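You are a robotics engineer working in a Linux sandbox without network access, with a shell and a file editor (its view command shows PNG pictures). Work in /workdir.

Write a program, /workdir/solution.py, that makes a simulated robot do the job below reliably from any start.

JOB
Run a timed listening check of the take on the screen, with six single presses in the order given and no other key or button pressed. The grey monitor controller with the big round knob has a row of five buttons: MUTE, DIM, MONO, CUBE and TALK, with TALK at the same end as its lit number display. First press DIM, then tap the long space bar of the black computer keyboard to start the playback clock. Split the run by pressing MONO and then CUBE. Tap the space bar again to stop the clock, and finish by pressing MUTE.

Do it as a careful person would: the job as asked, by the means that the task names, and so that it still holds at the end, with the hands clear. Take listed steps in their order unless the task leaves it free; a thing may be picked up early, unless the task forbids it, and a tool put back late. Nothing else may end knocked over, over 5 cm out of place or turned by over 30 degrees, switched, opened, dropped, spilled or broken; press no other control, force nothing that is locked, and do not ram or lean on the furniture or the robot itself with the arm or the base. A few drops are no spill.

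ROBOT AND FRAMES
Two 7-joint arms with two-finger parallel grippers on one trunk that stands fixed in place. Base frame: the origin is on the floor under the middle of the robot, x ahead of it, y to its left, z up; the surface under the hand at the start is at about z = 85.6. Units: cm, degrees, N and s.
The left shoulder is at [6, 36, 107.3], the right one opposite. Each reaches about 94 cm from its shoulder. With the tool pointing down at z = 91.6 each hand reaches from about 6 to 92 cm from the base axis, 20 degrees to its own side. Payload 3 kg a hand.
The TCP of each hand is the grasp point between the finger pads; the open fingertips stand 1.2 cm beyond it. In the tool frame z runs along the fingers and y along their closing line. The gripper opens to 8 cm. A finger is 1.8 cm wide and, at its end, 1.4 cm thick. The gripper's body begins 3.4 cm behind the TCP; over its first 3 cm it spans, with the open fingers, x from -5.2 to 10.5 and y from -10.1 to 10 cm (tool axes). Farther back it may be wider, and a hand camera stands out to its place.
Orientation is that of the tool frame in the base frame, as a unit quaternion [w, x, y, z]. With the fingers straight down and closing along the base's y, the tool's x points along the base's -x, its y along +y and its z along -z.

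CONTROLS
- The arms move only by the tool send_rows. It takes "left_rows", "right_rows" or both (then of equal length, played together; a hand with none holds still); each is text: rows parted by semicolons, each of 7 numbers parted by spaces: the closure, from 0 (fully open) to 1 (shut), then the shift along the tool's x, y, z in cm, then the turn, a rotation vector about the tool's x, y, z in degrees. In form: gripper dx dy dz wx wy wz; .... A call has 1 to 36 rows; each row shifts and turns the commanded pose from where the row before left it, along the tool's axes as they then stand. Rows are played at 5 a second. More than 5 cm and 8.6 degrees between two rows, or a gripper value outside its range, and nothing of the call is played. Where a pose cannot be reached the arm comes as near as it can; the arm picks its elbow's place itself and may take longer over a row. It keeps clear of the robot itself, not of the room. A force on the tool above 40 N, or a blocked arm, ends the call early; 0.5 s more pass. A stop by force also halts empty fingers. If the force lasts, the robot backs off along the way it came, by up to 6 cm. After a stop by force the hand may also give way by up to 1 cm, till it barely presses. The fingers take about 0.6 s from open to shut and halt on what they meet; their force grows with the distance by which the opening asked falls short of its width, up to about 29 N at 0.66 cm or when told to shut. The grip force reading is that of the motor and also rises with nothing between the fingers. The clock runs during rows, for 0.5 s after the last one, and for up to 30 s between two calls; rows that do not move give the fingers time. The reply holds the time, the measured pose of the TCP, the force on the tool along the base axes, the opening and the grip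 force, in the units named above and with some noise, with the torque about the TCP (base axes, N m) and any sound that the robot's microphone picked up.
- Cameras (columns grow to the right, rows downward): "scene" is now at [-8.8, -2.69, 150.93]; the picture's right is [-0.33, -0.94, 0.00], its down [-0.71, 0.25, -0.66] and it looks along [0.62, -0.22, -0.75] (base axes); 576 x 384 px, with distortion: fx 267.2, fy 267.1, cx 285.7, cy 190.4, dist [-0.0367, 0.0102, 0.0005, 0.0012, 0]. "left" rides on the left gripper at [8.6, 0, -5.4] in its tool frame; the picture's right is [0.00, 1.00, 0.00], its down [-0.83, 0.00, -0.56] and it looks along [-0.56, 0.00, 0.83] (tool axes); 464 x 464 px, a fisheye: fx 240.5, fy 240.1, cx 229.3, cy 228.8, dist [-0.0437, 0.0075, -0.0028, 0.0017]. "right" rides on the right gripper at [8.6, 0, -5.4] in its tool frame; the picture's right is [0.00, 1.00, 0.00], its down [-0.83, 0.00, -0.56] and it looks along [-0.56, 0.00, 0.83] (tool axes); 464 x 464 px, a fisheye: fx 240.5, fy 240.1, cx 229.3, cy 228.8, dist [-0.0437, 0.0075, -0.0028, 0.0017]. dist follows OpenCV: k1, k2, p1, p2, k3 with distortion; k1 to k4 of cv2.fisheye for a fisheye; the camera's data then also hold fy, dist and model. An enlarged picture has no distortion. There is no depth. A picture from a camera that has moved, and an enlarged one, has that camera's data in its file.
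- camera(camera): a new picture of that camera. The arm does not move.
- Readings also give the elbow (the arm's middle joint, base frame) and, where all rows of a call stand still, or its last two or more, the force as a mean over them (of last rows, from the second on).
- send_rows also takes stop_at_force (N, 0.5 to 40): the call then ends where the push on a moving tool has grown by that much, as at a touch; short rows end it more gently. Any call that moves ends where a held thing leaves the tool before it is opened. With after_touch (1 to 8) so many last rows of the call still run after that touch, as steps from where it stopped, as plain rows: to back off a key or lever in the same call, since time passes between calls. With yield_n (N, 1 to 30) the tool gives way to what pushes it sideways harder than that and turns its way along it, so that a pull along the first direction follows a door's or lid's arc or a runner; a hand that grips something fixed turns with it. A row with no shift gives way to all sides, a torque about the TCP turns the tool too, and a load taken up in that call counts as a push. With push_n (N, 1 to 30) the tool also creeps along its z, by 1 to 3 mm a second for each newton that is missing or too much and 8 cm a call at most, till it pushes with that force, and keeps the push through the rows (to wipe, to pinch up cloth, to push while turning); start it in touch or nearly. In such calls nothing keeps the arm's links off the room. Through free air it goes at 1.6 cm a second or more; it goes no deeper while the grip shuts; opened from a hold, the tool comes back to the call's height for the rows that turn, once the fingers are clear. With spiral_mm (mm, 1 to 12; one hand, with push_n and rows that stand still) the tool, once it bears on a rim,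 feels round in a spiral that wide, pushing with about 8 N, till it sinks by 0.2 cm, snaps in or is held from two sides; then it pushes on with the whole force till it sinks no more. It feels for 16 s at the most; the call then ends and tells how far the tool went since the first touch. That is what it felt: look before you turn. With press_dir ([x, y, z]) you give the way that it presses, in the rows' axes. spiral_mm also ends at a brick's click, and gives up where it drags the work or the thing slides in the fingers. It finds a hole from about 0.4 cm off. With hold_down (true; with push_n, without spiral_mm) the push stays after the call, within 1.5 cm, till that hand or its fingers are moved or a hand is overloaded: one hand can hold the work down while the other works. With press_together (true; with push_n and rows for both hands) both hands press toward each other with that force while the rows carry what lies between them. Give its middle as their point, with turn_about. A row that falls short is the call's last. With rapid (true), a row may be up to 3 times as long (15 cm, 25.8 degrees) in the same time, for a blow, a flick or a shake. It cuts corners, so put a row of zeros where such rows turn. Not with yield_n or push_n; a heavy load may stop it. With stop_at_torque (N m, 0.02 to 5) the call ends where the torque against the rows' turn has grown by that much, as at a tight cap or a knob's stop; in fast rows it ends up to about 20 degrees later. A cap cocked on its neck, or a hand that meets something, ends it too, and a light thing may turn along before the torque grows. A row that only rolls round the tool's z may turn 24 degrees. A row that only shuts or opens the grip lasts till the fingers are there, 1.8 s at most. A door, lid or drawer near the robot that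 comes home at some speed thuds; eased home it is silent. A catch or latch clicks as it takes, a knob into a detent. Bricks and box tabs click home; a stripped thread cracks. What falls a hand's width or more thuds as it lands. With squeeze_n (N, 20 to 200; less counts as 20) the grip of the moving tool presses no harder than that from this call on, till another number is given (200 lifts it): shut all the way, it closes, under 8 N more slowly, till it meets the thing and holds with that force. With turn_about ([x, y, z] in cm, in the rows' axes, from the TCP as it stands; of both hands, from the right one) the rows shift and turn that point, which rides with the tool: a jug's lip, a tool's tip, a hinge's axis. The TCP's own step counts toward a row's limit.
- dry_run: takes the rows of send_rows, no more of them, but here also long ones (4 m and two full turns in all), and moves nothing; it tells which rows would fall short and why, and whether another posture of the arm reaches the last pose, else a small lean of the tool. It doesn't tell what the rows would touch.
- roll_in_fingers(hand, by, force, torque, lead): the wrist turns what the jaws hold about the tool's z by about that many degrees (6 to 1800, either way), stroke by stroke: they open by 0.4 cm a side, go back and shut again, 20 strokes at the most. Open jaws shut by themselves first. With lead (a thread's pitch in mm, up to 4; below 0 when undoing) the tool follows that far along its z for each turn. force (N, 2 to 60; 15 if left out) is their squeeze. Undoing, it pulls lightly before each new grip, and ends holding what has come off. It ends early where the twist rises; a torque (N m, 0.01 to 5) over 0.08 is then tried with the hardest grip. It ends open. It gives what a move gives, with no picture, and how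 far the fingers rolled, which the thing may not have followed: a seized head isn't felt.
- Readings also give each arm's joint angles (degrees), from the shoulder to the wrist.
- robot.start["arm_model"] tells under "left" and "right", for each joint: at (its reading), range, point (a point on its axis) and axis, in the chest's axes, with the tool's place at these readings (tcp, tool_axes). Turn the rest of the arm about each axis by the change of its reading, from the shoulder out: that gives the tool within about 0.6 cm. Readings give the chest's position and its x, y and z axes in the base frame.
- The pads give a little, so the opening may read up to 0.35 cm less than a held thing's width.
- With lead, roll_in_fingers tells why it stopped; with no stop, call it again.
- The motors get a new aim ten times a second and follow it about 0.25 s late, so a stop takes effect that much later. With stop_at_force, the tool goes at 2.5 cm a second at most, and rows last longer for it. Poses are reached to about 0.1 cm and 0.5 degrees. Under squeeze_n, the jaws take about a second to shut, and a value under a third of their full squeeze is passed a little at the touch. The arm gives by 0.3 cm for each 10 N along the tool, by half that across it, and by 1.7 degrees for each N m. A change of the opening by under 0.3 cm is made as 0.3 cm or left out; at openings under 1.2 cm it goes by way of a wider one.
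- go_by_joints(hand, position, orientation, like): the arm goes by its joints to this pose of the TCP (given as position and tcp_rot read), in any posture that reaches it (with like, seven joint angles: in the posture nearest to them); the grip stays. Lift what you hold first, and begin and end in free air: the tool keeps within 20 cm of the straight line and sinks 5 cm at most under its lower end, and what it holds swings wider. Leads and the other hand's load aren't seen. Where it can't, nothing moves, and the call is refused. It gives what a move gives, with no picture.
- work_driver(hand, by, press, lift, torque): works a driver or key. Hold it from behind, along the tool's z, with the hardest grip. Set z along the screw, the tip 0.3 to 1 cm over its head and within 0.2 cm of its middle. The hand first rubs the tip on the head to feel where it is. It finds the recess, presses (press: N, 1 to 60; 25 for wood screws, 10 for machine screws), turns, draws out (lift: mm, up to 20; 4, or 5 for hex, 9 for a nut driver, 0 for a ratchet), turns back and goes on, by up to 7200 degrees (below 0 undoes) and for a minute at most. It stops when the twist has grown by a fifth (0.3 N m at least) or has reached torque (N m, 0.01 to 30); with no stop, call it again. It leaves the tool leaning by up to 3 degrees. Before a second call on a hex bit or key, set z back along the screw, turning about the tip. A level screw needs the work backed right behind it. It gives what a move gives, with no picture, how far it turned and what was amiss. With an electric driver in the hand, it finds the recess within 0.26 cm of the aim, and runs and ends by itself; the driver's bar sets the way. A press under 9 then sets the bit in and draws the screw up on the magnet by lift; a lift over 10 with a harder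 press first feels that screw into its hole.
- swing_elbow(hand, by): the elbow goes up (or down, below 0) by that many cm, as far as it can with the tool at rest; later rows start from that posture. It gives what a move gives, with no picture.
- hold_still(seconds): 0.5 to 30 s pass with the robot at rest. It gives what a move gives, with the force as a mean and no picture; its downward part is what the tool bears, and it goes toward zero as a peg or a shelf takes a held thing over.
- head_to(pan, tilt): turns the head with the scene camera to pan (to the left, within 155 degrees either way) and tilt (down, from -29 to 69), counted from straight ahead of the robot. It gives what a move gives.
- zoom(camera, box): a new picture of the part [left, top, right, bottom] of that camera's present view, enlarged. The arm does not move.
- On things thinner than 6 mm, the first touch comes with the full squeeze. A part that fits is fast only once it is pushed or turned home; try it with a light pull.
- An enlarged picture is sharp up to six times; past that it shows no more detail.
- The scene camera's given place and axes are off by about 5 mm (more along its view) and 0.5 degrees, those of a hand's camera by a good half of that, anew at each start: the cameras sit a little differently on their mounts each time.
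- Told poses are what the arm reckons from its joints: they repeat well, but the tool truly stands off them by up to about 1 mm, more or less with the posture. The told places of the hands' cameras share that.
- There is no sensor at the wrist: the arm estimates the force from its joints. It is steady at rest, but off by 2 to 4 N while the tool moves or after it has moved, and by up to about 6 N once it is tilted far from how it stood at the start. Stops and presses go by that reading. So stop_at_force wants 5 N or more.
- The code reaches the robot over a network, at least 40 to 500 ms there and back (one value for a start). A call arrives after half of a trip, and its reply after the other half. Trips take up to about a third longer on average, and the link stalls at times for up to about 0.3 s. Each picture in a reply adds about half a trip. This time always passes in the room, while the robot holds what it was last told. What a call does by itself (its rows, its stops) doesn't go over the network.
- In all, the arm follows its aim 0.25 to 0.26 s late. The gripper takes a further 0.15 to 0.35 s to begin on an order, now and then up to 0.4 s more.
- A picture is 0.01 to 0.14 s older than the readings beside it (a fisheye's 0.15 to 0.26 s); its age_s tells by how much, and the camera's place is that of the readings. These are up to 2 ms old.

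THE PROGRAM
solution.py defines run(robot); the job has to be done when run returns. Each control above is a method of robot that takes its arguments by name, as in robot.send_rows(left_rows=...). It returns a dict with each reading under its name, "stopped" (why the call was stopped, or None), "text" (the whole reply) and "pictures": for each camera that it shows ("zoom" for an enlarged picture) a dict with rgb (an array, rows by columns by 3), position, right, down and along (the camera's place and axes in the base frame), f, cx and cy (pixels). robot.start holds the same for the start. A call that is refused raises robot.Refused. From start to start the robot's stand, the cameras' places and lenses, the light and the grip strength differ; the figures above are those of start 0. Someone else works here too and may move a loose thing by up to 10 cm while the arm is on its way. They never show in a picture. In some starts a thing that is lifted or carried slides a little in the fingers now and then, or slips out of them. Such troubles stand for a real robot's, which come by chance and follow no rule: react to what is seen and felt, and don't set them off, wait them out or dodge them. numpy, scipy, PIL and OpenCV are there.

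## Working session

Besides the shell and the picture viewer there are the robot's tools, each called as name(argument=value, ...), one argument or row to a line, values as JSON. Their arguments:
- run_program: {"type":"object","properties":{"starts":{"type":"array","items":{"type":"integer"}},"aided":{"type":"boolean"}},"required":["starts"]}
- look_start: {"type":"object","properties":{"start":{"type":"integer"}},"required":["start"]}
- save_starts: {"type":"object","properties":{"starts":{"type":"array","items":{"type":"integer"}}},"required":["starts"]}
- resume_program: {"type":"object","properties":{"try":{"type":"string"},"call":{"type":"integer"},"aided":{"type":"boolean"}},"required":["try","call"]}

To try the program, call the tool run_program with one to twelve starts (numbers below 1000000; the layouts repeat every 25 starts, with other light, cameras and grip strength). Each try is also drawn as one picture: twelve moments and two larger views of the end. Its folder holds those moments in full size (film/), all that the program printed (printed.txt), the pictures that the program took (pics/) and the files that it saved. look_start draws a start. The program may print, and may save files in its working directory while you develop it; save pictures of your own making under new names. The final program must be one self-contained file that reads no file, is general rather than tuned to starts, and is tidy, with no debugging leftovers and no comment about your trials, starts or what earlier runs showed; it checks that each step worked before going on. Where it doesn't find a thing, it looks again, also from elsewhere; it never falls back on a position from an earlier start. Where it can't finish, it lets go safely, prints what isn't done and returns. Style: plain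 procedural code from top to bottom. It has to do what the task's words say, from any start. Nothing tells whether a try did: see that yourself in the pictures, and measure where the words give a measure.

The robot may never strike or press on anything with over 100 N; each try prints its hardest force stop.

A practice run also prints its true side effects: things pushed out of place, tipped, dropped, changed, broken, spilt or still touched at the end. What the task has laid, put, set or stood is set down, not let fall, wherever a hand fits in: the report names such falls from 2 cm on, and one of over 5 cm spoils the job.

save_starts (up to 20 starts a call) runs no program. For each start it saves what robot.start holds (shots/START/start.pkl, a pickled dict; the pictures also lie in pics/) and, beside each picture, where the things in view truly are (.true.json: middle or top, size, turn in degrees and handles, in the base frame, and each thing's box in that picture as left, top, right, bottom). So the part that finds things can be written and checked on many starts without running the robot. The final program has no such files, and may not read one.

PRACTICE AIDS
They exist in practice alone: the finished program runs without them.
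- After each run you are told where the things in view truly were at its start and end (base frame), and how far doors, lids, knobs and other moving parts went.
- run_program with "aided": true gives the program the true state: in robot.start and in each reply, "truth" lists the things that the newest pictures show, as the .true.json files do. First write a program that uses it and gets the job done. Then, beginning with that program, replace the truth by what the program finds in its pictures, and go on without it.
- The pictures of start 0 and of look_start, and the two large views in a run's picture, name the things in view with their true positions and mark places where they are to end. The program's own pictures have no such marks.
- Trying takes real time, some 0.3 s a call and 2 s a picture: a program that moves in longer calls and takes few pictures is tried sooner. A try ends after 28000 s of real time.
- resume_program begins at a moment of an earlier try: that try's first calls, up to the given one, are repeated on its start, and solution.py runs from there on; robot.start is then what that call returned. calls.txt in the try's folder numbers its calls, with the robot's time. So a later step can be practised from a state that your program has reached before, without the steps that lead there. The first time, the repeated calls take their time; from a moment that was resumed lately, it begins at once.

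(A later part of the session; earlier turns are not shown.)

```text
truly, at the start (base frame, cm): dim button middle [41.7, 11.3, 89.4], slid to -0.0 (shut 0.0, open 0.2); Space key middle [58.7, -19.0, 87.3], slid to -0.0 (shut 0.0, open 0.3); mono button middle [41.7, 8.9, 89.4], slid to -0.0 (shut 0.0, open 0.2); cube button middle [41.7, 6.5, 89.4], slid to -0.0 (shut 0.0, open 0.2); mute button middle [41.7, 13.7, 89.4], slid to -0.0 (shut 0.0, open 0.2); spare valve middle [56.3, 37.7, 91.7], turned -86.0 degrees; power sequencer desk button middle [80.2, 31.9, 108.8], slid to -0.0 (shut 0.0, open 0.2); power sequencer main button middle [80.2, 34.0, 108.8], slid to -0.0 (shut 0.0, open 0.2); power sequencer rack button middle [80.2, 29.8, 108.8], slid to -0.0 (shut 0.0, open 0.2); upper equaliser gain knob middle [79.5, -18.7, 109.5], turned to -68.0 degrees (shut -135.0, open 135.0); Alt key middle [58.5, -12.0, 87.3], slid to -0.0 (shut 0.0, open 0.3); power sequencer valve button middle [80.2, 27.7, 108.8], slid to -0.0 (shut 0.0, open 0.2); V key middle [60.5, -16.8, 87.3], slid to -0.0 (shut 0.0, open 0.3); C key middle [60.5, -15.0, 87.3], slid to -0.0 (shut 0.0, open 0.3); B key middle [60.6, -18.7, 87.3], slid to -0.0 (shut 0.0, open 0.3); X key middle [60.4, -13.1, 87.3], slid to -0.0 (shut 0.0, open 0.3)
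truly, at the end (base frame, cm): dim button middle [41.7, 11.3, 89.4], slid to -0.0 (shut 0.0, open 0.2); Space key middle [58.7, -19.0, 87.3], slid to -0.0 (shut 0.0, open 0.3); mono button middle [41.7, 8.9, 89.4], slid to -0.0 (shut 0.0, open 0.2); cube button middle [41.7, 6.5, 89.4], slid to -0.0 (shut 0.0, open 0.2); mute button middle [41.7, 13.7, 89.4], slid to -0.0 (shut 0.0, open 0.2); main volume knob middle [47.9, 9.3, 91.2], turned to -68.0 degrees (shut -135.0, open 135.0); talk button middle [41.7, 4.1, 89.4], slid to -0.0 (shut 0.0, open 0.2); monitor controller middle [47.1, 8.9, 88.5], turned -90.0 degrees; pick tin middle [47.5, 24.5, 86.7], turned -90.0 degrees; guitar pick middle [44.0, 51.7, 85.7], turned 10.0 degrees; spare valve middle [56.3, 37.7, 91.7], turned -86.0 degrees; valve stand middle [56.5, 35.0, 87.0], turned -86.0 degrees; front valve middle [65.5, 49.3, 94.7], turned -90.0 degrees; Ctrl key middle [58.4, -7.3, 87.3], slid to -0.0 (shut 0.0, open 0.3); Fn key middle [58.4, -9.6, 87.3], slid to -0.0 (shut 0.0, open 0.3); Shift key middle [60.3, -8.1, 87.3], slid to -0.0 (shut 0.0, open 0.3)
truly, parts that move: dim button slides from 0 (shut) to 2 (open) mm: -0 at the start, -0 to 2 on the way, -0 at the end; Space key slides from 0 (shut) to 3 (open) mm: -0 at the start, -0 to 2.8 on the way, -0 at the end; mono button slides from 0 (shut) to 2 (open) mm: -0 at the start, -0 to 2 on the way, -0 at the end; cube button slides from 0 (shut) to 2 (open) mm: -0 at the start, -0 to 2 on the way, -0 at the end; mute button slides from 0 (shut) to 2 (open) mm: -0 at the start, -0 to 1.9 on the way, -0 at the end; power sequencer desk button slides from 0 (shut) to 2 (open) mm: -0 at the start, -0 to -0 on the way, -0 at the end; power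 sequencer main button slides from 0 (shut) to 2 (open) mm: -0 at the start, -0 to -0 on the way, -0 at the end; power sequencer rack button slides from 0 (shut) to 2 (open) mm: -0 at the start, -0 to -0 on the way, -0 at the end
Pressed in order: DIM, space bar, MONO, CUBE, space bar, MUTE.

start 878: the program ran to its end; ended at 134 s after 90 calls; force stops 0; side effects: none; picture: runs/046_start878/film.png
truly, at the start (base frame, cm): dim button middle [36.7, 6.3, 89.4], slid to -0.0 (shut 0.0, open 0.2); Space key middle [53.7, -24.0, 87.3], slid to -0.0 (shut 0.0, open 0.3); mono button middle [36.7, 3.9, 89.4], slid to -0.0 (shut 0.0, open 0.2); cube button middle [36.7, 1.5, 89.4], slid to -0.0 (shut 0.0, open 0.2); mute button middle [36.7, 8.7, 89.4], slid to -0.0 (shut 0.0, open 0.2); spare valve middle [51.3, 32.7, 91.7], turned -86.0 degrees; power sequencer valve button middle [75.2, 22.7, 108.8], slid to -0.0 (shut 0.0, open 0.2); power sequencer rack button middle [75.2, 24.8, 108.8], slid to -0.0 (shut 0.0, open 0.2); power sequencer desk button middle [75.2, 26.9, 108.8], slid to -0.0 (shut 0.0, open 0.2); power sequencer main button middle [75.2, 29.0, 108.8], slid to -0.0 (shut 0.0, open 0.2); audio interface pad button middle [75.2, 27.9, 105.7], slid to -0.0 (shut 0.0, open 0.2); audio interface meter button middle [75.2, 27.9, 103.8], slid to -0.0 (shut 0.0, open 0.2); audio interface tone button middle [75.2, 29.6, 105.7], slid to -0.0 (shut 0.0, open 0.2); audio interface link button middle [75.2, 29.6, 103.8], slid to -0.0 (shut 0.0, open 0.2); audio interface gain knob middle [74.5, 32.4, 105.0], turned to 0.0 degrees (shut -135.0, open 135.0); valve stand middle [51.5, 30.0, 87.0], turned -86.0 degrees
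truly, at the end (base frame, cm): dim button middle [36.7, 6.3, 89.4], slid to -0.0 (shut 0.0, open 0.2); Space key middle [53.7, -24.0, 87.3], slid to -0.0 (shut 0.0, open 0.3); mono button middle [36.7, 3.9, 89.4], slid to -0.0 (shut 0.0, open 0.2); cube button middle [36.7, 1.5, 89.4], slid to -0.0 (shut 0.0, open 0.2); mute button middle [36.7, 8.7, 89.4], slid to -0.0 (shut 0.0, open 0.2); main volume knob middle [42.8, 4.3, 91.2], turned to -68.0 degrees (shut -135.0, open 135.0); talk button middle [36.7, -0.9, 89.4], slid to -0.0 (shut 0.0, open 0.2); monitor controller middle [42.1, 3.9, 88.5], turned -90.0 degrees; pick tin middle [42.5, 19.5, 86.7], turned -90.0 degrees; guitar pick middle [39.0, 46.7, 85.7], turned 10.0 degrees; front valve middle [60.5, 44.3, 94.7], turned -90.0 degrees; spare valve middle [51.3, 32.7, 91.7], turned -86.0 degrees; valve stand middle [51.5, 30.0, 87.0], turned -86.0 degrees; Ctrl key middle [53.4, -12.3, 87.3], slid to -0.0 (shut 0.0, open 0.3); valve amplifier middle [65.0, 47.1, 92.1], turned -90.0 degrees; Fn key middle [53.4, -14.6, 87.3], slid to -0.0 (shut 0.0, open 0.3)
truly, parts that move: dim button slides from 0 (shut) to 2 (open) mm: -0 at the start, -0 to 2 on the way, -0 at the end; Space key slides from 0 (shut) to 3 (open) mm: -0 at the start, -0 to 2.9 on the way, -0 at the end; mono button slides from 0 (shut) to 2 (open) mm: -0 at the start, -0 to 2 on the way, -0 at the end; cube button slides from 0 (shut) to 2 (open) mm: -0 at the start, -0 to 2 on the way, -0 at the end; mute button slides from 0 (shut) to 2 (open) mm: -0 at the start, -0 to 2 on the way, -0 at the end; power sequencer valve button slides from 0 (shut) to 2 (open) mm: -0 at the start, -0 to -0 on the way, -0 at the end; power sequencer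 rack button slides from 0 (shut) to 2 (open) mm: -0 at the start, -0 to -0 on the way, -0 at the end; power sequencer desk button slides from 0 (shut) to 2 (open) mm: -0 at the start, -0 to -0 on the way, -0 at the end
Pressed in order: DIM, space bar, MONO, CUBE, space bar, MUTE.

start 989: the program ran to its end; ended at 133 s after 90 calls; force stops 0; side effects: none; picture: runs/046_start989/film.png
truly, at the start (base frame, cm): dim button middle [36.7, 11.3, 89.4], slid to -0.0 (shut 0.0, open 0.2); Space key middle [53.7, -19.0, 87.3], slid to -0.0 (shut 0.0, open 0.3); mono button middle [36.7, 8.9, 89.4], slid to -0.0 (shut 0.0, open 0.2); cube button middle [36.7, 6.5, 89.4], slid to -0.0 (shut 0.0, open 0.2); mute button middle [36.7, 13.7, 89.4], slid to -0.0 (shut 0.0, open 0.2); upper equaliser input knob middle [74.5, -10.5, 109.4], turned to 0.0 degrees (shut -135.0, open 135.0); upper equaliser line button middle [75.2, -13.4, 108.8], slid to -0.0 (shut 0.0, open 0.2); spare valve middle [51.3, 37.7, 91.7], turned -86.0 degrees; upper equaliser phase button middle [75.2, -15.1, 108.8], slid to -0.0 (shut 0.0, open 0.2); upper equaliser gain knob middle [74.5, -18.7, 109.5], turned to -68.0 degrees (shut -135.0, open 135.0); lower equaliser input knob middle [74.5, -10.5, 105.2], turned to -68.0 degrees (shut -135.0, open 135.0); power sequencer desk button middle [75.2, 32.0, 108.8], slid to -0.0 (shut 0.0, open 0.2); power sequencer rack button middle [75.2, 29.9, 108.8], slid to -0.0 (shut 0.0, open 0.2); power sequencer main button middle [75.2, 34.1, 108.8], slid to -0.0 (shut 0.0, open 0.2); lower equaliser line button middle [75.2, -13.4, 104.6], slid to -0.0 (shut 0.0, open 0.2); power sequencer valve button middle [75.2,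 27.8, 108.8], slid to -0.0 (shut 0.0, open 0.2)
truly, at the end (base frame, cm): dim button middle [36.7, 11.3, 89.4], slid to -0.0 (shut 0.0, open 0.2); Space key middle [53.7, -19.0, 87.3], slid to -0.0 (shut 0.0, open 0.3); mono button middle [36.7, 8.9, 89.4], slid to -0.0 (shut 0.0, open 0.2); cube button middle [36.7, 6.5, 89.4], slid to -0.0 (shut 0.0, open 0.2); mute button middle [36.7, 13.7, 89.4], slid to -0.0 (shut 0.0, open 0.2); main volume knob middle [42.8, 9.3, 91.2], turned to -68.0 degrees (shut -135.0, open 135.0); talk button middle [36.7, 4.1, 89.4], slid to -0.0 (shut 0.0, open 0.2); monitor controller middle [42.1, 8.9, 88.5], turned -90.0 degrees; pick tin middle [42.5, 24.5, 86.7], turned -90.0 degrees; spare valve middle [51.3, 37.7, 91.7], turned -86.0 degrees; guitar pick middle [39.0, 51.7, 85.7], turned 10.0 degrees; front valve middle [60.5, 49.3, 94.7], turned -90.0 degrees; valve stand middle [51.5, 35.0, 87.0], turned -86.0 degrees; Ctrl key middle [53.4, -7.2, 87.3], slid to -0.0 (shut 0.0, open 0.3); valve amplifier volume knob middle [62.5, 44.7, 88.4], turned to -135.0 degrees (shut -135.0, open 135.0); valve amplifier middle [65.0, 52.1, 92.1], turned -90.0 degrees
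truly, parts that move: dim button slides from 0 (shut) to 2 (open) mm: -0 at the start, -0 to 2 on the way, -0 at the end; Space key slides from 0 (shut) to 3 (open) mm: -0 at the start, -0 to 3 on the way, -0 at the end; mono button slides from 0 (shut) to 2 (open) mm: -0 at the start, -0 to 2 on the way, -0 at the end; cube button slides from 0 (shut) to 2 (open) mm: -0 at the start, -0 to 1.6 on the way, -0 at the end; mute button slides from 0 (shut) to 2 (open) mm: -0 at the start, -0 to 2 on the way, -0 at the end; upper equaliser input knob turns from -135 (shut) to 135 (open) degrees: 0 at the start, 0 to 0 on the way, 0 at the end; upper equaliser line button slides from 0 (shut) to 2 (open) mm: -0 at the start, -0 to -0 on the way, -0 at the end; upper equaliser phase button slides from 0 (shut) to 2 (open) mm: -0 at the start, -0 to -0 on the way, -0 at the end
Pressed in order: DIM, space bar, MONO, CUBE, space bar, MUTE.

start 1090: the program ran to its end; ended at 138 s after 90 calls; force stops 0; side effects: none; picture: runs/046_start1090/film.png
truly, at the start (base frame, cm): dim button middle [41.7, 11.3, 89.4], slid to -0.0 (shut 0.0, open 0.2); Space key middle [58.7, -19.0, 87.3], slid to -0.0 (shut 0.0, open 0.3); mono button middle [41.7, 8.9, 89.4], slid to -0.0 (shut 0.0, open 0.2); cube button middle [41.7, 6.5, 89.4], slid to -0.0 (shut 0.0, open 0.2); mute button middle [41.7, 13.7, 89.4], slid to -0.0 (shut 0.0, open 0.2); spare valve middle [56.3, 37.7, 91.7], turned -86.0 degrees; valve stand middle [56.5, 35.0, 87.0], turned -86.0 degrees; front valve middle [65.5, 49.3, 94.7], turned -90.0 degrees; audio interface gain knob middle [79.5, 37.4, 105.0], turned to 0.0 degrees (shut -135.0, open 135.0); power sequencer main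 button middle [80.2, 34.0, 108.8], slid to -0.0 (shut 0.0, open 0.2); power sequencer desk button middle [80.2, 31.9, 108.8], slid to -0.0 (shut 0.0, open 0.2); audio interface tone button middle [80.2, 34.6, 105.7], slid to -0.0 (shut 0.0, open 0.2); audio interface pad button middle [80.2, 32.9, 105.7], slid to -0.0 (shut 0.0, open 0.2); power sequencer rack button middle [80.2, 29.8, 108.8], slid to -0.0 (shut 0.0, open 0.2); B key middle [60.6, -18.7, 87.3], slid to -0.0 (shut 0.0, open 0.3); audio interface link button middle [80.2, 34.6, 103.8], slid to -0.0 (shut 0.0, open 0.2)
truly, at the end (base frame, cm): dim button middle [41.7, 11.3, 89.4], slid to -0.0 (shut 0.0, open 0.2); Space key middle [58.7, -19.0, 87.3], slid to -0.0 (shut 0.0, open 0.3); mono button middle [41.7, 8.9, 89.4], slid to -0.0 (shut 0.0, open 0.2); cube button middle [41.7, 6.5, 89.4], slid to -0.0 (shut 0.0, open 0.2); mute button middle [41.7, 13.7, 89.4], slid to -0.0 (shut 0.0, open 0.2); main volume knob middle [47.9, 9.3, 91.2], turned to -68.0 degrees (shut -135.0, open 135.0); talk button middle [41.7, 4.1, 89.4], slid to -0.0 (shut 0.0, open 0.2); monitor controller middle [47.1, 8.9, 88.5], turned -90.0 degrees; pick tin middle [47.5, 24.5, 86.7], turned -90.0 degrees; guitar pick middle [44.0, 51.7, 85.7], turned 10.0 degrees; spare valve middle [56.3, 37.7, 91.7], turned -86.0 degrees; valve stand middle [56.5, 35.0, 87.0], turned -86.0 degrees; front valve middle [65.5, 49.3, 94.7], turned -90.0 degrees; Ctrl key middle [58.4, -7.3, 87.3], slid to -0.0 (shut 0.0, open 0.3); Fn key middle [58.4, -9.6, 87.3], slid to -0.0 (shut 0.0, open 0.3); Shift key middle [60.3, -8.1, 87.3], slid to -0.0 (shut 0.0, open 0.3)
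truly, parts that move: dim button slides from 0 (shut) to 2 (open) mm: -0 at the start, -0 to 1.6 on the way, -0 at the end; Space key slides from 0 (shut) to 3 (open) mm: -0 at the start, -0 to 2 on the way, -0 at the end; mono button slides from 0 (shut) to 2 (open) mm: -0 at the start, -0 to 2 on the way, -0 at the end; cube button slides from 0 (shut) to 2 (open) mm: -0 at the start, -0 to 1.6 on the way, -0 at the end; mute button slides from 0 (shut) to 2 (open) mm: -0 at the start, -0 to 1.5 on the way, -0 at the end; audio interface gain knob turns from -135 (shut) to 135 (open) degrees: 0 at the start, 0 to 0 on the way, 0 at the end; power sequencer main button slides from 0 (shut) to 2 (open) mm: -0 at the start, -0 to -0 on the way, -0 at the end; power sequencer desk button slides from 0 (shut) to 2 (open) mm: -0 at the start, -0 to -0 on the way, -0 at the end
Pressed in order: DIM, space bar, MONO, CUBE, space bar, MUTE.

start 2118: the program ran to its end; ended at 105 s after 90 calls; force stops 0; side effects: none; picture: runs/046_start2118/film.png
truly, at the start (base frame, cm): dim button middle [36.7, 11.3, 89.4], slid to -0.0 (shut 0.0, open 0.2); Space key middle [53.7, -19.0, 87.3], slid to -0.0 (shut 0.0, open 0.3); mono button middle [36.7, 8.9, 89.4], slid to -0.0 (shut 0.0, open 0.2); cube button middle [36.7, 6.5, 89.4], slid to -0.0 (shut 0.0, open 0.2); mute button middle [36.7, 13.7, 89.4], slid to -0.0 (shut 0.0, open 0.2); upper equaliser input knob middle [74.5, -10.5, 109.4], turned to 0.0 degrees (shut -135.0, open 135.0); upper equaliser line button middle [75.2, -13.5, 108.8], slid to -0.0 (shut 0.0, open 0.2); upper equaliser phase button middle [75.2, -15.2, 108.8], slid to -0.0 (shut 0.0, open 0.2); upper equaliser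 gain knob middle [74.5, -18.7, 109.5], turned to -68.0 degrees (shut -135.0, open 135.0); lower equaliser input knob middle [74.5, -10.5, 105.2], turned to -68.0 degrees (shut -135.0, open 135.0); lower equaliser gain knob middle [74.5, -18.7, 105.1], turned to 0.0 degrees (shut -135.0, open 135.0); lower equaliser line button middle [75.2, -13.5, 104.6], slid to -0.0 (shut 0.0, open 0.2); lower equaliser phase button middle [75.2, -15.2, 104.6], slid to -0.0 (shut 0.0, open 0.2); upper equaliser low knob middle [74.5, -22.7, 109.4], turned to 0.0 degrees (shut -135.0, open 135.0); lower equaliser low knob middle [74.5, -22.7, 105.1], turned to 68.0 degrees (shut -135.0, open 135.0); left compressor release knob middle [74.5, -15.1, 100.7], turned to -68.0 degrees (shut -135.0, open 135.0)
truly, at the end (base frame, cm): dim button middle [36.7, 11.3, 89.4], slid to -0.0 (shut 0.0, open 0.2); Space key middle [53.7, -19.0, 87.3], slid to -0.0 (shut 0.0, open 0.3); mono button middle [36.7, 8.9, 89.4], slid to -0.0 (shut 0.0, open 0.2); cube button middle [36.7, 6.5, 89.4], slid to -0.0 (shut 0.0, open 0.2); mute button middle [36.7, 13.7, 89.4], slid to -0.0 (shut 0.0, open 0.2); main volume knob middle [42.9, 9.3, 91.2], turned to -68.0 degrees (shut -135.0, open 135.0); talk button middle [36.7, 4.1, 89.4], slid to -0.0 (shut 0.0, open 0.2); monitor controller middle [42.1, 8.9, 88.5], turned -90.0 degrees; pick tin middle [42.5, 24.5, 86.7], turned -90.0 degrees; spare valve middle [51.3, 37.7, 91.7], turned -86.0 degrees; guitar pick middle [39.0, 51.7, 85.7], turned 10.0 degrees; front valve middle [60.5, 49.3, 94.7], turned -90.0 degrees; valve stand middle [51.5, 35.0, 87.0], turned -86.0 degrees; Ctrl key middle [53.4, -7.3, 87.3], slid to -0.0 (shut 0.0, open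 0.3); valve amplifier volume knob middle [62.5, 44.7, 88.4], turned to -135.0 degrees (shut -135.0, open 135.0); valve amplifier middle [65.0, 52.1, 92.1], turned -90.0 degrees
truly, parts that move: dim button slides from 0 (shut) to 2 (open) mm: -0 at the start, -0 to 2 on the way, -0 at the end; Space key slides from 0 (shut) to 3 (open) mm: -0 at the start, -0 to 3 on the way, -0 at the end; mono button slides from 0 (shut) to 2 (open) mm: -0 at the start, -0 to 2 on the way, -0 at the end; cube button slides from 0 (shut) to 2 (open) mm: -0 at the start, -0 to 1.8 on the way, -0 at the end; mute button slides from 0 (shut) to 2 (open) mm: -0 at the start, -0 to 2 on the way, -0 at the end; upper equaliser input knob turns from -135 (shut) to 135 (open) degrees: 0 at the start, 0 to 0 on the way, 0 at the end; upper equaliser line button slides from 0 (shut) to 2 (open) mm: -0 at the start, -0 to -0 on the way, -0 at the end; upper equaliser phase button slides from 0 (shut) to 2 (open) mm: -0 at the start, -0 to -0 on the way, -0 at the end
Pressed in order: DIM, space bar, MONO, CUBE, space bar, MUTE.

start 3224: the program ran to its end; ended at 111 s after 90 calls; force stops 0; side effects: none; picture: runs/046_start3224/film.png
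truly, at the start (base frame, cm): dim button middle [36.7, 11.3, 89.4], slid to -0.0 (shut 0.0, open 0.2); Space key middle [53.7, -19.0, 87.3], slid to -0.0 (shut 0.0, open 0.3); mono button middle [36.7, 8.9, 89.4], slid to -0.0 (shut 0.0, open 0.2); cube button middle [36.7, 6.5, 89.4], slid to -0.0 (shut 0.0, open 0.2); mute button middle [36.7, 13.7, 89.4], slid to -0.0 (shut 0.0, open 0.2); lower equaliser low knob middle [74.5, -22.7, 105.1], turned to 68.0 degrees (shut -135.0, open 135.0); lower equaliser mid knob middle [74.5, -26.7, 105.1], turned to 0.0 degrees (shut -135.0, open 135.0); upper equaliser gain knob middle [74.5, -18.7, 109.5], turned to -68.0 degrees (shut -135.0, open 135.0); lower equaliser gain knob middle [74.5, -18.7, 105.1], turned to 0.0 degrees (shut -135.0, open 135.0); lower equaliser high knob middle [74.5, -30.7, 105.2], turned to -68.0 degrees (shut -135.0, open 135.0); left compressor output knob middle [74.5, -19.8, 100.6], turned to 40.0 degrees (shut -135.0, open 135.0); compressor link button middle [75.2, -23.8, 100.6], slid to -0.0 (shut 0.0, open 0.2); upper equaliser phase button middle [75.2, -15.2, 108.8], slid to -0.0 (shut 0.0, open 0.2); lower equaliser phase button middle [75.2, -15.2, 104.6], slid to -0.0 (shut 0.0, open 0.2); right compressor attack knob middle [74.5, -30.5, 100.6], turned to 40.0 degrees (shut -135.0, open 135.0); upper equaliser line button middle [75.2, -13.5, 108.8], slid to -0.0 (shut 0.0, open 0.2)
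truly, at the end (base frame, cm): dim button middle [36.7, 11.3, 89.4], slid to -0.0 (shut 0.0, open 0.2); Space key middle [53.7, -19.0, 87.3], slid to -0.0 (shut 0.0, open 0.3); mono button middle [36.7, 8.9, 89.4], slid to -0.0 (shut 0.0, open 0.2); cube button middle [36.7, 6.5, 89.4], slid to -0.0 (shut 0.0, open 0.2); mute button middle [36.7, 13.7, 89.4], slid to -0.0 (shut 0.0, open 0.2); main volume knob middle [42.9, 9.3, 91.2], turned to -68.0 degrees (shut -135.0, open 135.0); talk button middle [36.7, 4.1, 89.4], slid to -0.0 (shut 0.0, open 0.2); monitor controller middle [42.1, 8.9, 88.5], turned -90.0 degrees; pick tin middle [42.5, 24.5, 86.7], turned -90.0 degrees; spare valve middle [51.3, 37.7, 91.7], turned -86.0 degrees; guitar pick middle [39.0, 51.7, 85.7], turned 10.0 degrees; front valve middle [60.5, 49.3, 94.7], turned -90.0 degrees; valve stand middle [51.5, 35.0, 87.0], turned -86.0 degrees; Ctrl key middle [53.4, -7.3, 87.3], slid to -0.0 (shut 0.0, open 0.3); valve amplifier volume knob middle [62.5, 44.7, 88.4], turned to -135.0 degrees (shut -135.0, open 135.0); valve amplifier middle [65.0, 52.1, 92.1], turned -90.0 degrees
truly, parts that move: dim button slides from 0 (shut) to 2 (open) mm: -0 at the start, -0 to 1.2 on the way, -0 at the end; Space key slides from 0 (shut) to 3 (open) mm: -0 at the start, -0 to 3 on the way, -0 at the end; mono button slides from 0 (shut) to 2 (open) mm: -0 at the start, -0 to 2 on the way, -0 at the end; cube button slides from 0 (shut) to 2 (open) mm: -0 at the start, -0 to 2 on the way, -0 at the end; mute button slides from 0 (shut) to 2 (open) mm: -0 at the start, -0 to 1.6 on the way, -0 at the end; lower equaliser low knob turns from -135 (shut) to 135 (open) degrees: 68 at the start, 68 to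 68 on the way, 68 at the end; lower equaliser mid knob turns from -135 (shut) to 135 (open) degrees: 0 at the start, 0 to 0 on the way, 0 at the end; upper equaliser gain knob turns from -135 (shut) to 135 (open) degrees: -68 at the start, -68 to -68 on the way, -68 at the end
Pressed in order: DIM, space bar, MONO, CUBE, space bar, MUTE.
```

```bash
cd /workdir && cmp solution.py main.py && ls runs | tail -15 && ls runs/046_start101 runs/046_start101/film runs/046_start101/pics | head -120 && cat mont.py
```

```text
045_start0
045_start1
045_start8
046_start101
046_start1090
046_start2118
046_start212
046_start3224
046_start323
046_start434
046_start545
046_start656
046_start767
046_start878
046_start989
runs/046_start101:
calls.txt
film
film.png
pics
printed.txt
solution.py

runs/046_start101/film:
00_0s.png
01_13s.png
02_26s.png
03_45s.png
04_52s.png
05_64s.png
06_72s.png
07_88s.png
08_99s.png
09_114s.png
10_124s.png
11_142s.png

runs/046_start101/pics:
000_left.json
000_left.png
000_right.json
000_right.png
000_scene.json
000_scene.png
005_scene.json
005_scene.png
008_zoom.json
008_zoom.png
010_zoom.json
010_zoom.png
013_zoom.json
013_zoom.png
015_zoom.json
015_zoom.png
018_zoom.json
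018_zoom.png
020_zoom.json
020_zoom.png
022_zoom.json
022_zoom.png
030_zoom.json
030_zoom.png
034_scene.json
034_scene.png
036_zoom.json
036_zoom.png
039_zoom.json
039_zoom.png
042_zoom.json
042_zoom.png
044_zoom.json
044_zoom.png
048_scene.json
048_scene.png
050_scene.json
050_scene.png
058_scene.json
058_scene.png
060_zoom.json
060_zoom.png
063_zoom.json
063_zoom.png
070_zoom.json
070_zoom.png
073_zoom.json
073_zoom.png
075_zoom.json
075_zoom.png
083_zoom.json
083_zoom.png
085_zoom.json
085_zoom.png
089_scene.json
089_scene.png
097_scene.json
097_scene.png
099_zoom.json
099_zoom.png
101_zoom.json
101_zoom.png
109_zoom.json
109_zoom.png
import sys
from PIL import Image, ImageDraw
out,cols=sys.argv[1],int(sys.argv[2])
ims=[Image.open(f).convert('RGB') for f in sys.argv[3:]]
w=max(i.size[0] for i in ims);h=max(i.size[1] for i in ims)
M=Image.new('RGB',(w*cols,h*((len(ims)+cols-1)//cols)))
for i,im in enumerate(ims):
    ImageDraw.Draw(im).text((3,3),sys.argv[3+i][-32:],fill='yellow')
    M.paste(im,(i%cols*w,i//cols*h))
M.save(out)
```

```bash
cd /workdir && cat solution.py
```

```text
"""Timed listening check: DIM, space bar, MONO, CUBE, space bar, MUTE, all with the right hand."""
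import cv2
import numpy as np
from scipy.optimize import least_squares
from scipy.spatial.distance import cdist
from scipy.spatial.transform import Rotation

PRESSES = ['DIM', 'space bar', 'MONO', 'CUBE', 'space bar', 'MUTE']
BUTTONS = ['MUTE', 'DIM', 'MONO', 'CUBE', 'TALK']

DESK_Z = 85.6
UP = np.array([0., 0., 1.])
PARKED = {'left': (38, 48, 116), 'right': (40, -35, 118)}
GRIP = 0.65
FINGER_WIDTH = 1.8
FINGER_THICKNESS = 1.4
FINGERTIP = 1.2
LOOK_HEIGHTS = (12, 12, 14, 16, 13)
HOVER = 2.5
PER_CM = 24

# A key that lingers at its switching point may chatter. So a stroke slows down to a halt just
# over the key and then takes it through its travel in one step, going deeper only if it must.
APPROACH_FROM, APPROACH_STEPS = 1.2, (0.7, 0.15, 0.1, 0)
PRESS_DEPTHS = (0.29, 0.55)
FORCE_LIMIT = 12

# Each device is described in its own axes: x away from its user, y to the user's left.
#   height: of its marks above the desk
#   sketch: patches (middle, half size, colour) seen from above, within half size `extent`
#   marks:  where the middle of its marks lies: the five lamps, or the legends beside the bar
#   views:  hand attitudes (yaw, lean) to measure from; the last one is used again before each press
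CONTROLLER = {
    'name': 'monitor controller', 'height': 3.9, 'slope': 10.4, 'extent': (11, 11),
    'sketch': [((-0.5, 0), (9, 8), (70, 55, 55)),
               ((2.5, 0), (2.2, 6.2), (12, 12, 20)),
               ((3.3, 0), (1.7, 1.7), (85, 115, 200))],
    'marks': (-3.3, 0, 0), 'radius': 8.5,
    'views': [(0, 0), (0, 25), (0, -25), (90, 25), (90, 0)]}
KEYBOARD = {
    'name': 'keyboard', 'height': 1.95, 'slope': 0, 'extent': (9.5, 24),
    'sketch': [((0, 0), (7, 21.5), (15, 13, 22))],
    'marks': (-4.0, 7.5, 0), 'radius': 12.5,
    'views': [(0, 18), (0, -18), (0, 0)]}
DESK_COLOUR = (115, 95, 70)
LAMP_ROW_LENGTH = 9.6
BUTTON_FROM_LAMP = (-1.5, 0, 0.07)
BAR_FROM_LEGENDS = (-0.25, 0, 0.08)
DISPLAY_BEHIND_LAMP = 4.7

state = {}


class Unfinished(Exception):
    pass


# ---------------------------------------------------------------- moving

def turn(axes, degrees):
    return Rotation.from_euler(axes, degrees, degrees=True).as_matrix()


def pointing_down(yaw, lean=0):
    return turn('ZX', [yaw, lean]) @ np.diag([-1., 1., -1.])


def pose(reply, hand='right'):
    w, x, y, z = reply[hand + '_tcp_rot']
    return np.array(reply[hand + '_position'], float), Rotation.from_quat([x, y, z, w]).as_matrix()


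def send(robot, steps, hand='right'):
    """Play steps of (shift, turn) and tell whether a click was heard."""
    rows = '; '.join(' '.join('%.3f' % value for value in (GRIP, *step)) for step in steps)
    state['reply'] = robot.send_rows(**{hand + '_rows': rows})
    return 'click' in (state['reply'].get('heard') or '')


def move(robot, goal, attitude, hand='right'):
    """Go straight to a pose and come to rest there."""
    position, rotation = pose(state['reply'], hand)
    shift = goal - position
    twist = Rotation.from_matrix(rotation.T @ attitude).as_rotvec()
    count = int(max(np.linalg.norm(shift) / 4, np.degrees(np.linalg.norm(twist)) / 8)) + 1
    steps = []
    for i in range(count):
        axes = rotation @ Rotation.from_rotvec(twist * i / count).as_matrix()
        steps.append([*(shift @ axes / count), *np.degrees(twist / count)])
    send(robot, steps + [np.zeros(6)], hand)
    if state['reply']['stopped']:
        raise Unfinished('the %s arm was stopped: %s' % (hand, state['reply']['stopped']))


def park(robot, hand):
    move(robot, np.array(PARKED[hand], float), pointing_down(0), hand)


# ---------------------------------------------------------------- cameras

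def camera_axes(camera):
    return np.array([camera['right'], camera['down'], camera['along']], float)


def project(camera, points):
    local = (np.reshape(points, (-1, 3)) - camera['position']) @ camera_axes(camera).T
    xy = local[:, :2] / np.maximum(local[:, 2:], 1e-3)
    r = np.maximum(np.linalg.norm(xy, axis=1, keepdims=True), 1e-9)
    k = camera.get('dist')
    if camera.get('model') == 'fisheye':
        angle = np.arctan(r)
        xy *= angle / r * (1 + k[0] * angle**2 + k[1] * angle**4 + k[2] * angle**6 + k[3] * angle**8)
    elif k is not None:
        xy *= 1 + k[0] * r**2 + k[1] * r**4
    return xy * [camera['f'], camera.get('fy', camera['f'])] + [camera['cx'], camera['cy']]


def remounted(camera, mount_error):
    """The hand camera with a mounting error (shift in cm, turn in degrees, in its own axes) put right."""
    axes = camera_axes(camera)
    right, down, along = Rotation.from_rotvec(np.radians(mount_error[3:])).as_matrix().T @ axes
    return dict(camera, position=camera['position'] + mount_error[:3] @ axes, right=right, down=down, along=along)


def close_up(robot, point, radius):
    """An enlarged picture from the right hand's camera of what lies within a radius of a point."""
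    first = robot.start['pictures']['right']
    (was_at, was_turned), (position, rotation) = pose(robot.start), pose(state['reply'])
    carry = rotation @ was_turned.T
    camera = dict(first, **{axis: carry @ first[axis] for axis in ('right', 'down', 'along')})
    camera['position'] = position + carry @ (first['position'] - was_at)
    camera = remounted(camera, state['mount_error'])
    middle = project(camera, point)[0]
    half = camera['f'] * np.arctan2(radius, np.linalg.norm(point - camera['position']))
    box = np.clip(np.round([*(middle - half), *(middle + half)]), 0, len(first['rgb']) - 1)
    return robot.zoom(camera='right', box=[int(edge) for edge in box])['pictures']['zoom']


def flat_view(picture, origin, axes, half, per_cm):
    """The picture laid on a plane: rows run along its first axis, columns along its second."""
    a, b = (np.arange(-round(h * per_cm), round(h * per_cm) + 1) / per_cm for h in half)
    points = origin + a[:, None, None] * axes[:, 0] + b[None, :, None] * axes[:, 1]
    pixels = project(picture, points).reshape(len(a), len(b), 2).astype(np.float32)
    return cv2.remap(picture['rgb'].astype(np.float32), pixels, None, cv2.INTER_LINEAR,
                     borderMode=cv2.BORDER_REPLICATE)


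def triangulate(sightings, mount_error):
    """Where the marks are that several pictures show, and by how much each ray misses its mark."""
    eyes, across = [], []
    for picture, pixels in sightings:
        camera = remounted(picture, mount_error)
        rays = np.c_[(pixels - [camera['cx'], camera['cy']]) / camera['f'], np.ones(len(pixels))]
        rays = rays @ camera_axes(camera) / np.linalg.norm(rays, axis=1, keepdims=True)
        eyes.append(camera['position'])
        across.append(np.eye(3) - rays[:, :, None] * rays[:, None, :])
    eyes, across = np.array(eyes)[:, None, :, None], np.array(across)
    points = np.linalg.solve(across.sum(0), (across @ eyes).sum(0))
    return points[..., 0], (across @ (points - eyes)).ravel()


def fit_mount_error(sightings):
    """The likeliest mounting error with which the rays meet in a lamp row of the right length."""
    def misfit(error):
        lamps, misses = triangulate(sightings, error)
        stretch = np.linalg.norm(lamps[0] - lamps[-1]) - LAMP_ROW_LENGTH
        return np.r_[misses / 0.05, stretch / 0.02, error / [0.25, 0.25, 0.5, 0.4, 0.4, 0.4]]

    return least_squares(misfit, np.zeros(6)).x


# ---------------------------------------------------------------- finding the devices

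def match_sketch(picture, device):
    """Where on the desk the picture looks most like the device: score, middle and yaw."""
    def tones(rgb):
        logs = np.log(rgb + 15)
        return 3 * logs - 2 * logs.mean(2, keepdims=True)

    per_cm, reach = 2, 75
    rows, columns = (round(h * per_cm) for h in device['extent'])
    grid = np.stack(np.mgrid[-rows:rows + 1, -columns:columns + 1], -1) / per_cm
    sketch = np.full((*grid.shape[:2], 3), DESK_COLOUR, np.float32)
    for middle, half, colour in device['sketch']:
        sketch[(abs(grid - middle) <= half).all(-1)] = colour
    origin = np.array([50, 0, DESK_Z + device['height']])
    desk = tones(flat_view(picture, origin, np.eye(3), (reach, reach), per_cm))
    matches = []
    for yaw in range(-60, 61, 5):
        spin = cv2.getRotationMatrix2D((reach * per_cm, reach * per_cm), -yaw, 1)
        view = cv2.warpAffine(desk, spin, desk.shape[:2], borderMode=cv2.BORDER_REPLICATE)
        scores = cv2.matchTemplate(view, tones(sketch), cv2.TM_CCOEFF_NORMED)
        corner = np.unravel_index(scores.argmax(), scores.shape)
        offset = np.add(corner, (rows, columns)) / per_cm - reach
        matches.append((scores.max(), origin + turn('z', yaw)[:, :2] @ offset, yaw))
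    return max(matches, key=lambda match: match[0])


def find_on_desk(robot, device):
    """Rough middle and yaw of the device's marks, from the head's camera."""
    park(robot, 'right')
    for pan, tilt in [(-5, 48), (-30, 45), (25, 45), (0, 62), (0, 35)]:
        robot.head_to(pan=pan, tilt=tilt)
        score, middle, yaw = match_sketch(robot.camera(camera='scene')['pictures']['scene'], device)
        if score > 0.57:
            return middle + turn('z', yaw) @ device['marks'], yaw
    raise Unfinished('the %s was not found on the desk' % device['name'])


def peaks(response, floor, radius):
    """Places (cm from the middle of a flat view) and heights of the response's separate peaks."""
    n = round(radius * PER_CM)
    highest = cv2.dilate(response, np.ones((2 * n + 1, 2 * n + 1), np.uint8))
    inner = np.zeros(response.shape, bool)
    inner[n:-n, n:-n] = True
    grid = np.stack(np.mgrid[-n:n + 1, -n:n + 1], -1)
    places, heights = [], []
    for i, j in np.argwhere(inner & (response == highest) & (response > floor)):
        weight = np.maximum(response[i - n:i + n + 1, j - n:j + n + 1] - response[i, j] / 2, 0)
        places.append((i, j) + np.tensordot(weight, grid, 2) / weight.sum())
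        heights.append(response[i, j])
    return (np.reshape(places, (-1, 2)) - (np.array(response.shape) - 1) / 2) / PER_CM, np.array(heights)


def pairs_across(places, shortest, longest):
    """Pairs of places (left one first) that lie side by side at such a distance."""
    span = places[:, None] - places[None, :]
    length = np.linalg.norm(span, axis=2)
    return np.argwhere((length > shortest) & (length < longest) & (span[..., 1] > 0.95 * length))


def find_lamps(view):
    """The five evenly spaced lamps behind the buttons, from left to right, or None."""
    light = cv2.GaussianBlur(np.log(view[..., 1] + 15), (0, 0), 0.05 * PER_CM)
    distance = np.hypot(*np.mgrid[-PER_CM // 2:PER_CM // 2 + 1, -PER_CM // 2:PER_CM // 2 + 1]) / PER_CM
    ring = ((distance > 0.36) & (distance < 0.48)).astype(np.uint8)
    places, heights = peaks(light - cv2.dilate(light, ring), 0.06, 0.3)
    rows = []
    for left, right in pairs_across(places, 0.88 * LAMP_ROW_LENGTH, 1.12 * LAMP_ROW_LENGTH):
        gaps = cdist(np.linspace(places[left], places[right], len(BUTTONS)), places)
        if gaps.min(1).max() < 0.12:
            rows.append(gaps.argmin(1))
    return places[max(rows, key=lambda row: heights[row].sum())] if rows else None


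def find_bar_ends(view):
    """The two legends on either side of the long blank key in front of the letters, or None."""
    light = np.log(view.mean(2) + 15)
    strokes = cv2.morphologyEx(light, cv2.MORPH_TOPHAT, np.ones((PER_CM // 2 + 1,) * 2, np.uint8))
    print_density = cv2.GaussianBlur(np.maximum(strokes - 0.35, 0), (0, 0), 0.22 * PER_CM)
    places, heights = peaks(print_density, 0.02, 0.6)
    bars = []
    for left, right in pairs_across(places, 12, 16.5):
        middle = (places[left] + places[right]) / 2
        half = np.linalg.norm(places[left] - middle)
        side = (places[left] - middle) / half
        behind, beside = (places - middle) @ [side[1], -side[0]], abs((places - middle) @ side)
        on_bar = (behind > -2.2) & (behind < 1.0) & (beside < half - 1)
        letters = (behind > 1.5) & (behind < 2.8) & (beside < half)
        neighbours = (abs(behind) < 0.4) & (abs(beside - half - 2.3) < 0.6)
        strength = min(heights[left], heights[right])
        if letters.sum() >= 5 and neighbours.sum() >= 2 and not (heights[on_bar] > 0.5 * strength).any():
            bars.append((strength, places[[left, right]]))
    return max(bars, key=lambda bar: bar[0])[1] if bars else None


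def device_axes(device, yaw):
    return turn('ZY', [yaw, -device['slope']])


def middle_and_yaw(marks):
    side = marks[0] - marks[-1]
    side *= np.sign(side[1])
    return marks.mean(0), np.degrees(np.arctan2(-side[0], side[1]))


def sight_marks(robot, device, middle, yaw, view, height):
    """Look at the device from one attitude: the picture, and the marks on their expected plane or None."""
    axes = device_axes(device, yaw)
    target = middle + 2 * axes[:, 0]
    attitude = pointing_down(yaw + view[0], view[1])
    move(robot, target - height * attitude[:, 2], attitude)
    picture = close_up(robot, target, device['radius'])
    flat = flat_view(remounted(picture, state['mount_error']), middle, axes, (6, device['radius'] + 3), PER_CM)
    places = find_lamps(flat) if device is CONTROLLER else find_bar_ends(flat)
    return picture, None if places is None else middle + places @ axes[:, :2].T


def display_side(pictures, lamps):
    """Above zero if the lit blue-green digits are behind the first lamp, below zero if behind the last."""
    axes = device_axes(CONTROLLER, middle_and_yaw(lamps)[1])
    leads = []
    for picture in pictures:
        first, last = (flat_view(remounted(picture, state['mount_error']), lamp + DISPLAY_BEHIND_LAMP * axes[:, 0],
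                                 axes, (0.8, 0.9), PER_CM) for lamp in lamps[[0, -1]])
        leads.append(np.percentile(first[..., 1] - first[..., 0], 95) - np.percentile(last[..., 1] - last[..., 0], 95))
    return np.median(leads)


def measure(robot, device, height):
    """Find the device and triangulate its marks, or None. The lamps also calibrate the hand's camera."""
    middle, yaw = find_on_desk(robot, device)
    sightings = []
    for view in device['views']:
        picture, marks = sight_marks(robot, device, middle, yaw, view, height)
        if marks is not None:
            sightings.append((picture, project(remounted(picture, state['mount_error']), marks)))
            middle, yaw = middle_and_yaw(marks)
    if len(sightings) < len(device['views']) - 1:
        return None
    mount_error = fit_mount_error(sightings) if device is CONTROLLER else state['mount_error']
    marks, misses = triangulate(sightings, mount_error)
    if abs(misses).max() > 0.2:
        return None
    if device is CONTROLLER:
        state['mount_error'] = mount_error
        side = display_side([picture for picture, _ in sightings], marks)
        if abs(side) < 6:
            return None
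        state['buttons'] = BUTTONS if side < 0 else BUTTONS[::-1]
    # Where the measured height fits a device that stands on the desk, its build refines that height.
    measured, built = marks[:, 2].mean(), DESK_Z + device['height']
    marks[:, 2] = 0.25 * measured + 0.75 * built if abs(measured - built) < 0.35 else measured
    return marks


def go_over(robot, device):
    """Bring the hand over the device and return its marks as they are now, measuring anew if it has moved."""
    known = state.get(device['name'])
    for height in LOOK_HEIGHTS:
        if known is None:
            known = measure(robot, device, height)
        if known is not None:
            _, marks = sight_marks(robot, device, *middle_and_yaw(known), device['views'][-1], height)
            if marks is not None and np.linalg.norm(marks.mean(0) - known.mean(0)) < 0.4:
                state[device['name']] = known
                return marks
        known = None
    raise Unfinished('the %s could not be measured' % device['name'])


# ---------------------------------------------------------------- reading lamps and screen

def lamp_is_lit(robot, lamp):
    """A lit lamp has a halo: the panel is brighter right beside it than a little farther off."""
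    picture = remounted(close_up(robot, lamp, 0.6), state['mount_error'])
    view = flat_view(picture, lamp, np.eye(3), (0.7, 0.7), 100)
    red, green = view[..., 0], cv2.GaussianBlur(view[..., 1], (0, 0), 1.5)
    middle = np.unravel_index(cv2.GaussianBlur(green[45:-45, 45:-45], (0, 0), 6).argmax(), green[45:-45, 45:-45].shape)
    middle = tuple(np.add(middle, 45))
    _, blobs = cv2.connectedComponents((green > 0.6 * np.median(green) + 0.4 * green[middle]).astype(np.uint8))
    distance = cv2.distanceTransform((blobs != blobs[middle]).astype(np.uint8), cv2.DIST_L2, 3)
    near, far = red[(distance > 2) & (distance < 6)], red[(distance > 15) & (distance < 22)]
    return far.size > 0 and np.median(near) > 1.12 * np.median(far)


def find_screen(robot):
    """A head pose that shows the whole blue screen, and the picture of its status lines."""
    for pan, tilt in [(-10, 10), (20, 10), (-40, 10), (-10, -10), (-10, 25)]:
        robot.head_to(pan=pan, tilt=tilt)
        rgb = robot.camera(camera='scene')['pictures']['scene']['rgb']
        blue = (rgb[..., 2] > 60) & (rgb[..., 2] > 1.8 * rgb[..., :2].max(2))
        blue = cv2.morphologyEx(blue.astype(np.uint8), cv2.MORPH_CLOSE, np.ones((7, 7), np.uint8))
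        for x, y, w, h, area in cv2.connectedComponentsWithStats(blue)[2][1:]:
            if area > 4000 and x > 0 and y > 0 and x + w < rgb.shape[1] and y + h < rgb.shape[0]:
                return pan, tilt, rgb[y + h // 12:y + h // 3, x + w // 6:x + w - w // 20, 0]
    raise Unfinished('the screen was not found')


def clock_runs(robot):
    """Whether the status lines differ from those that the screen showed before the first tap."""
    if 'screen' not in state:
        state['screen'] = find_screen(robot)
    pan, tilt, at_rest = state['screen']
    robot.head_to(pan=pan, tilt=tilt)
    red = robot.camera(camera='scene')['pictures']['scene']['rgb'][..., 0]
    return cv2.matchTemplate(red, at_rest, cv2.TM_CCOEFF_NORMED).max() < 0.72


# ---------------------------------------------------------------- pressing

def find_key(robot, name):
    """Look at a key: the pose at which the hand would touch it, the way to press it, and its lamp."""
    if name in BUTTONS:
        # One corner of one finger meets the sloping button, and presses a little into the slope.
        lamps = go_over(robot, CONTROLLER)
        lamp, yaw = lamps[state['buttons'].index(name)], middle_and_yaw(lamps)[1]
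        top = lamp + turn('z', yaw) @ BUTTON_FROM_LAMP
        tip = (-FINGER_WIDTH / 2, -state['reply']['right_grip_width'] / 2 - FINGER_THICKNESS, FINGERTIP)
        attitude, way = pointing_down(yaw + 50), turn('ZY', [yaw, -2.5]) @ -UP
    else:
        # The far edges of both fingertips meet the bar, so that the fingers keep off the letters.
        middle, yaw = middle_and_yaw(go_over(robot, KEYBOARD))
        lamp, top = None, middle + turn('z', yaw) @ BAR_FROM_LEGENDS
        tip = (-FINGER_WIDTH / 2, 0, FINGERTIP)
        attitude, way = pointing_down(yaw) @ turn('y', 12), -UP
    return {'touch': top - attitude @ tip, 'attitude': attitude, 'way': way,
            'lamp': lamp, 'view': pose(state['reply'])[1]}


def switched_on(robot, key):
    """Hold the hand just over the key and read the key's lamp, or for the space bar the screen."""
    move(robot, key['touch'] + HOVER * UP, key['view'])
    return clock_runs(robot) if key['lamp'] is None else lamp_is_lit(robot, key['lamp'])


def stroke(robot, key):
    """Push a key down until it clicks, then lift straight off. Tells whether it clicked."""
    def shift(*steps):
        return send(robot, [(*(step @ key['attitude']), 0, 0, 0) for step in steps])

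    move(robot, key['touch'] + APPROACH_FROM * UP, key['attitude'])
    clicked = shift(*(-step * UP for step in APPROACH_STEPS))
    free_force = state['reply']['right_wrist_force'][2]
    for depth in PRESS_DEPTHS:
        reply = state['reply']
        if clicked or reply['stopped'] or reply['right_wrist_force'][2] - free_force > FORCE_LIMIT:
            break
        clicked = shift((reply['right_position'][2] - key['touch'][2] + depth) * key['way'])
    return shift(HOVER * UP) or clicked


def press(robot, name):
    """Press a key and see that it has acted. It is pressed again only if two looks show no change."""
    key = find_key(robot, name)
    before = switched_on(robot, key)
    for _ in range(3):
        clicked = stroke(robot, key)
        if switched_on(robot, key) != before:
            return
        key = find_key(robot, name)
        if switched_on(robot, key) != before:
            return
        if clicked:
            print('Not a clean single press: %s clicked, but nothing changed.' % name)
    raise Unfinished('%s did not respond' % name)


def run(robot):
    state.clear()
    state.update(reply=robot.start, mount_error=np.zeros(6))
    done = 0
    try:
        park(robot, 'left')
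        for name in PRESSES:
            press(robot, name)
            done += 1
        print('Pressed in order: %s.' % ', '.join(PRESSES))
    except (Unfinished, robot.Refused) as trouble:
        print('Stopped because %s. Not done: %s.' % (trouble, ', '.join(PRESSES[done:])))
    send(robot, [(0, 0, -3, 0, 0, 0)] * 5)
```

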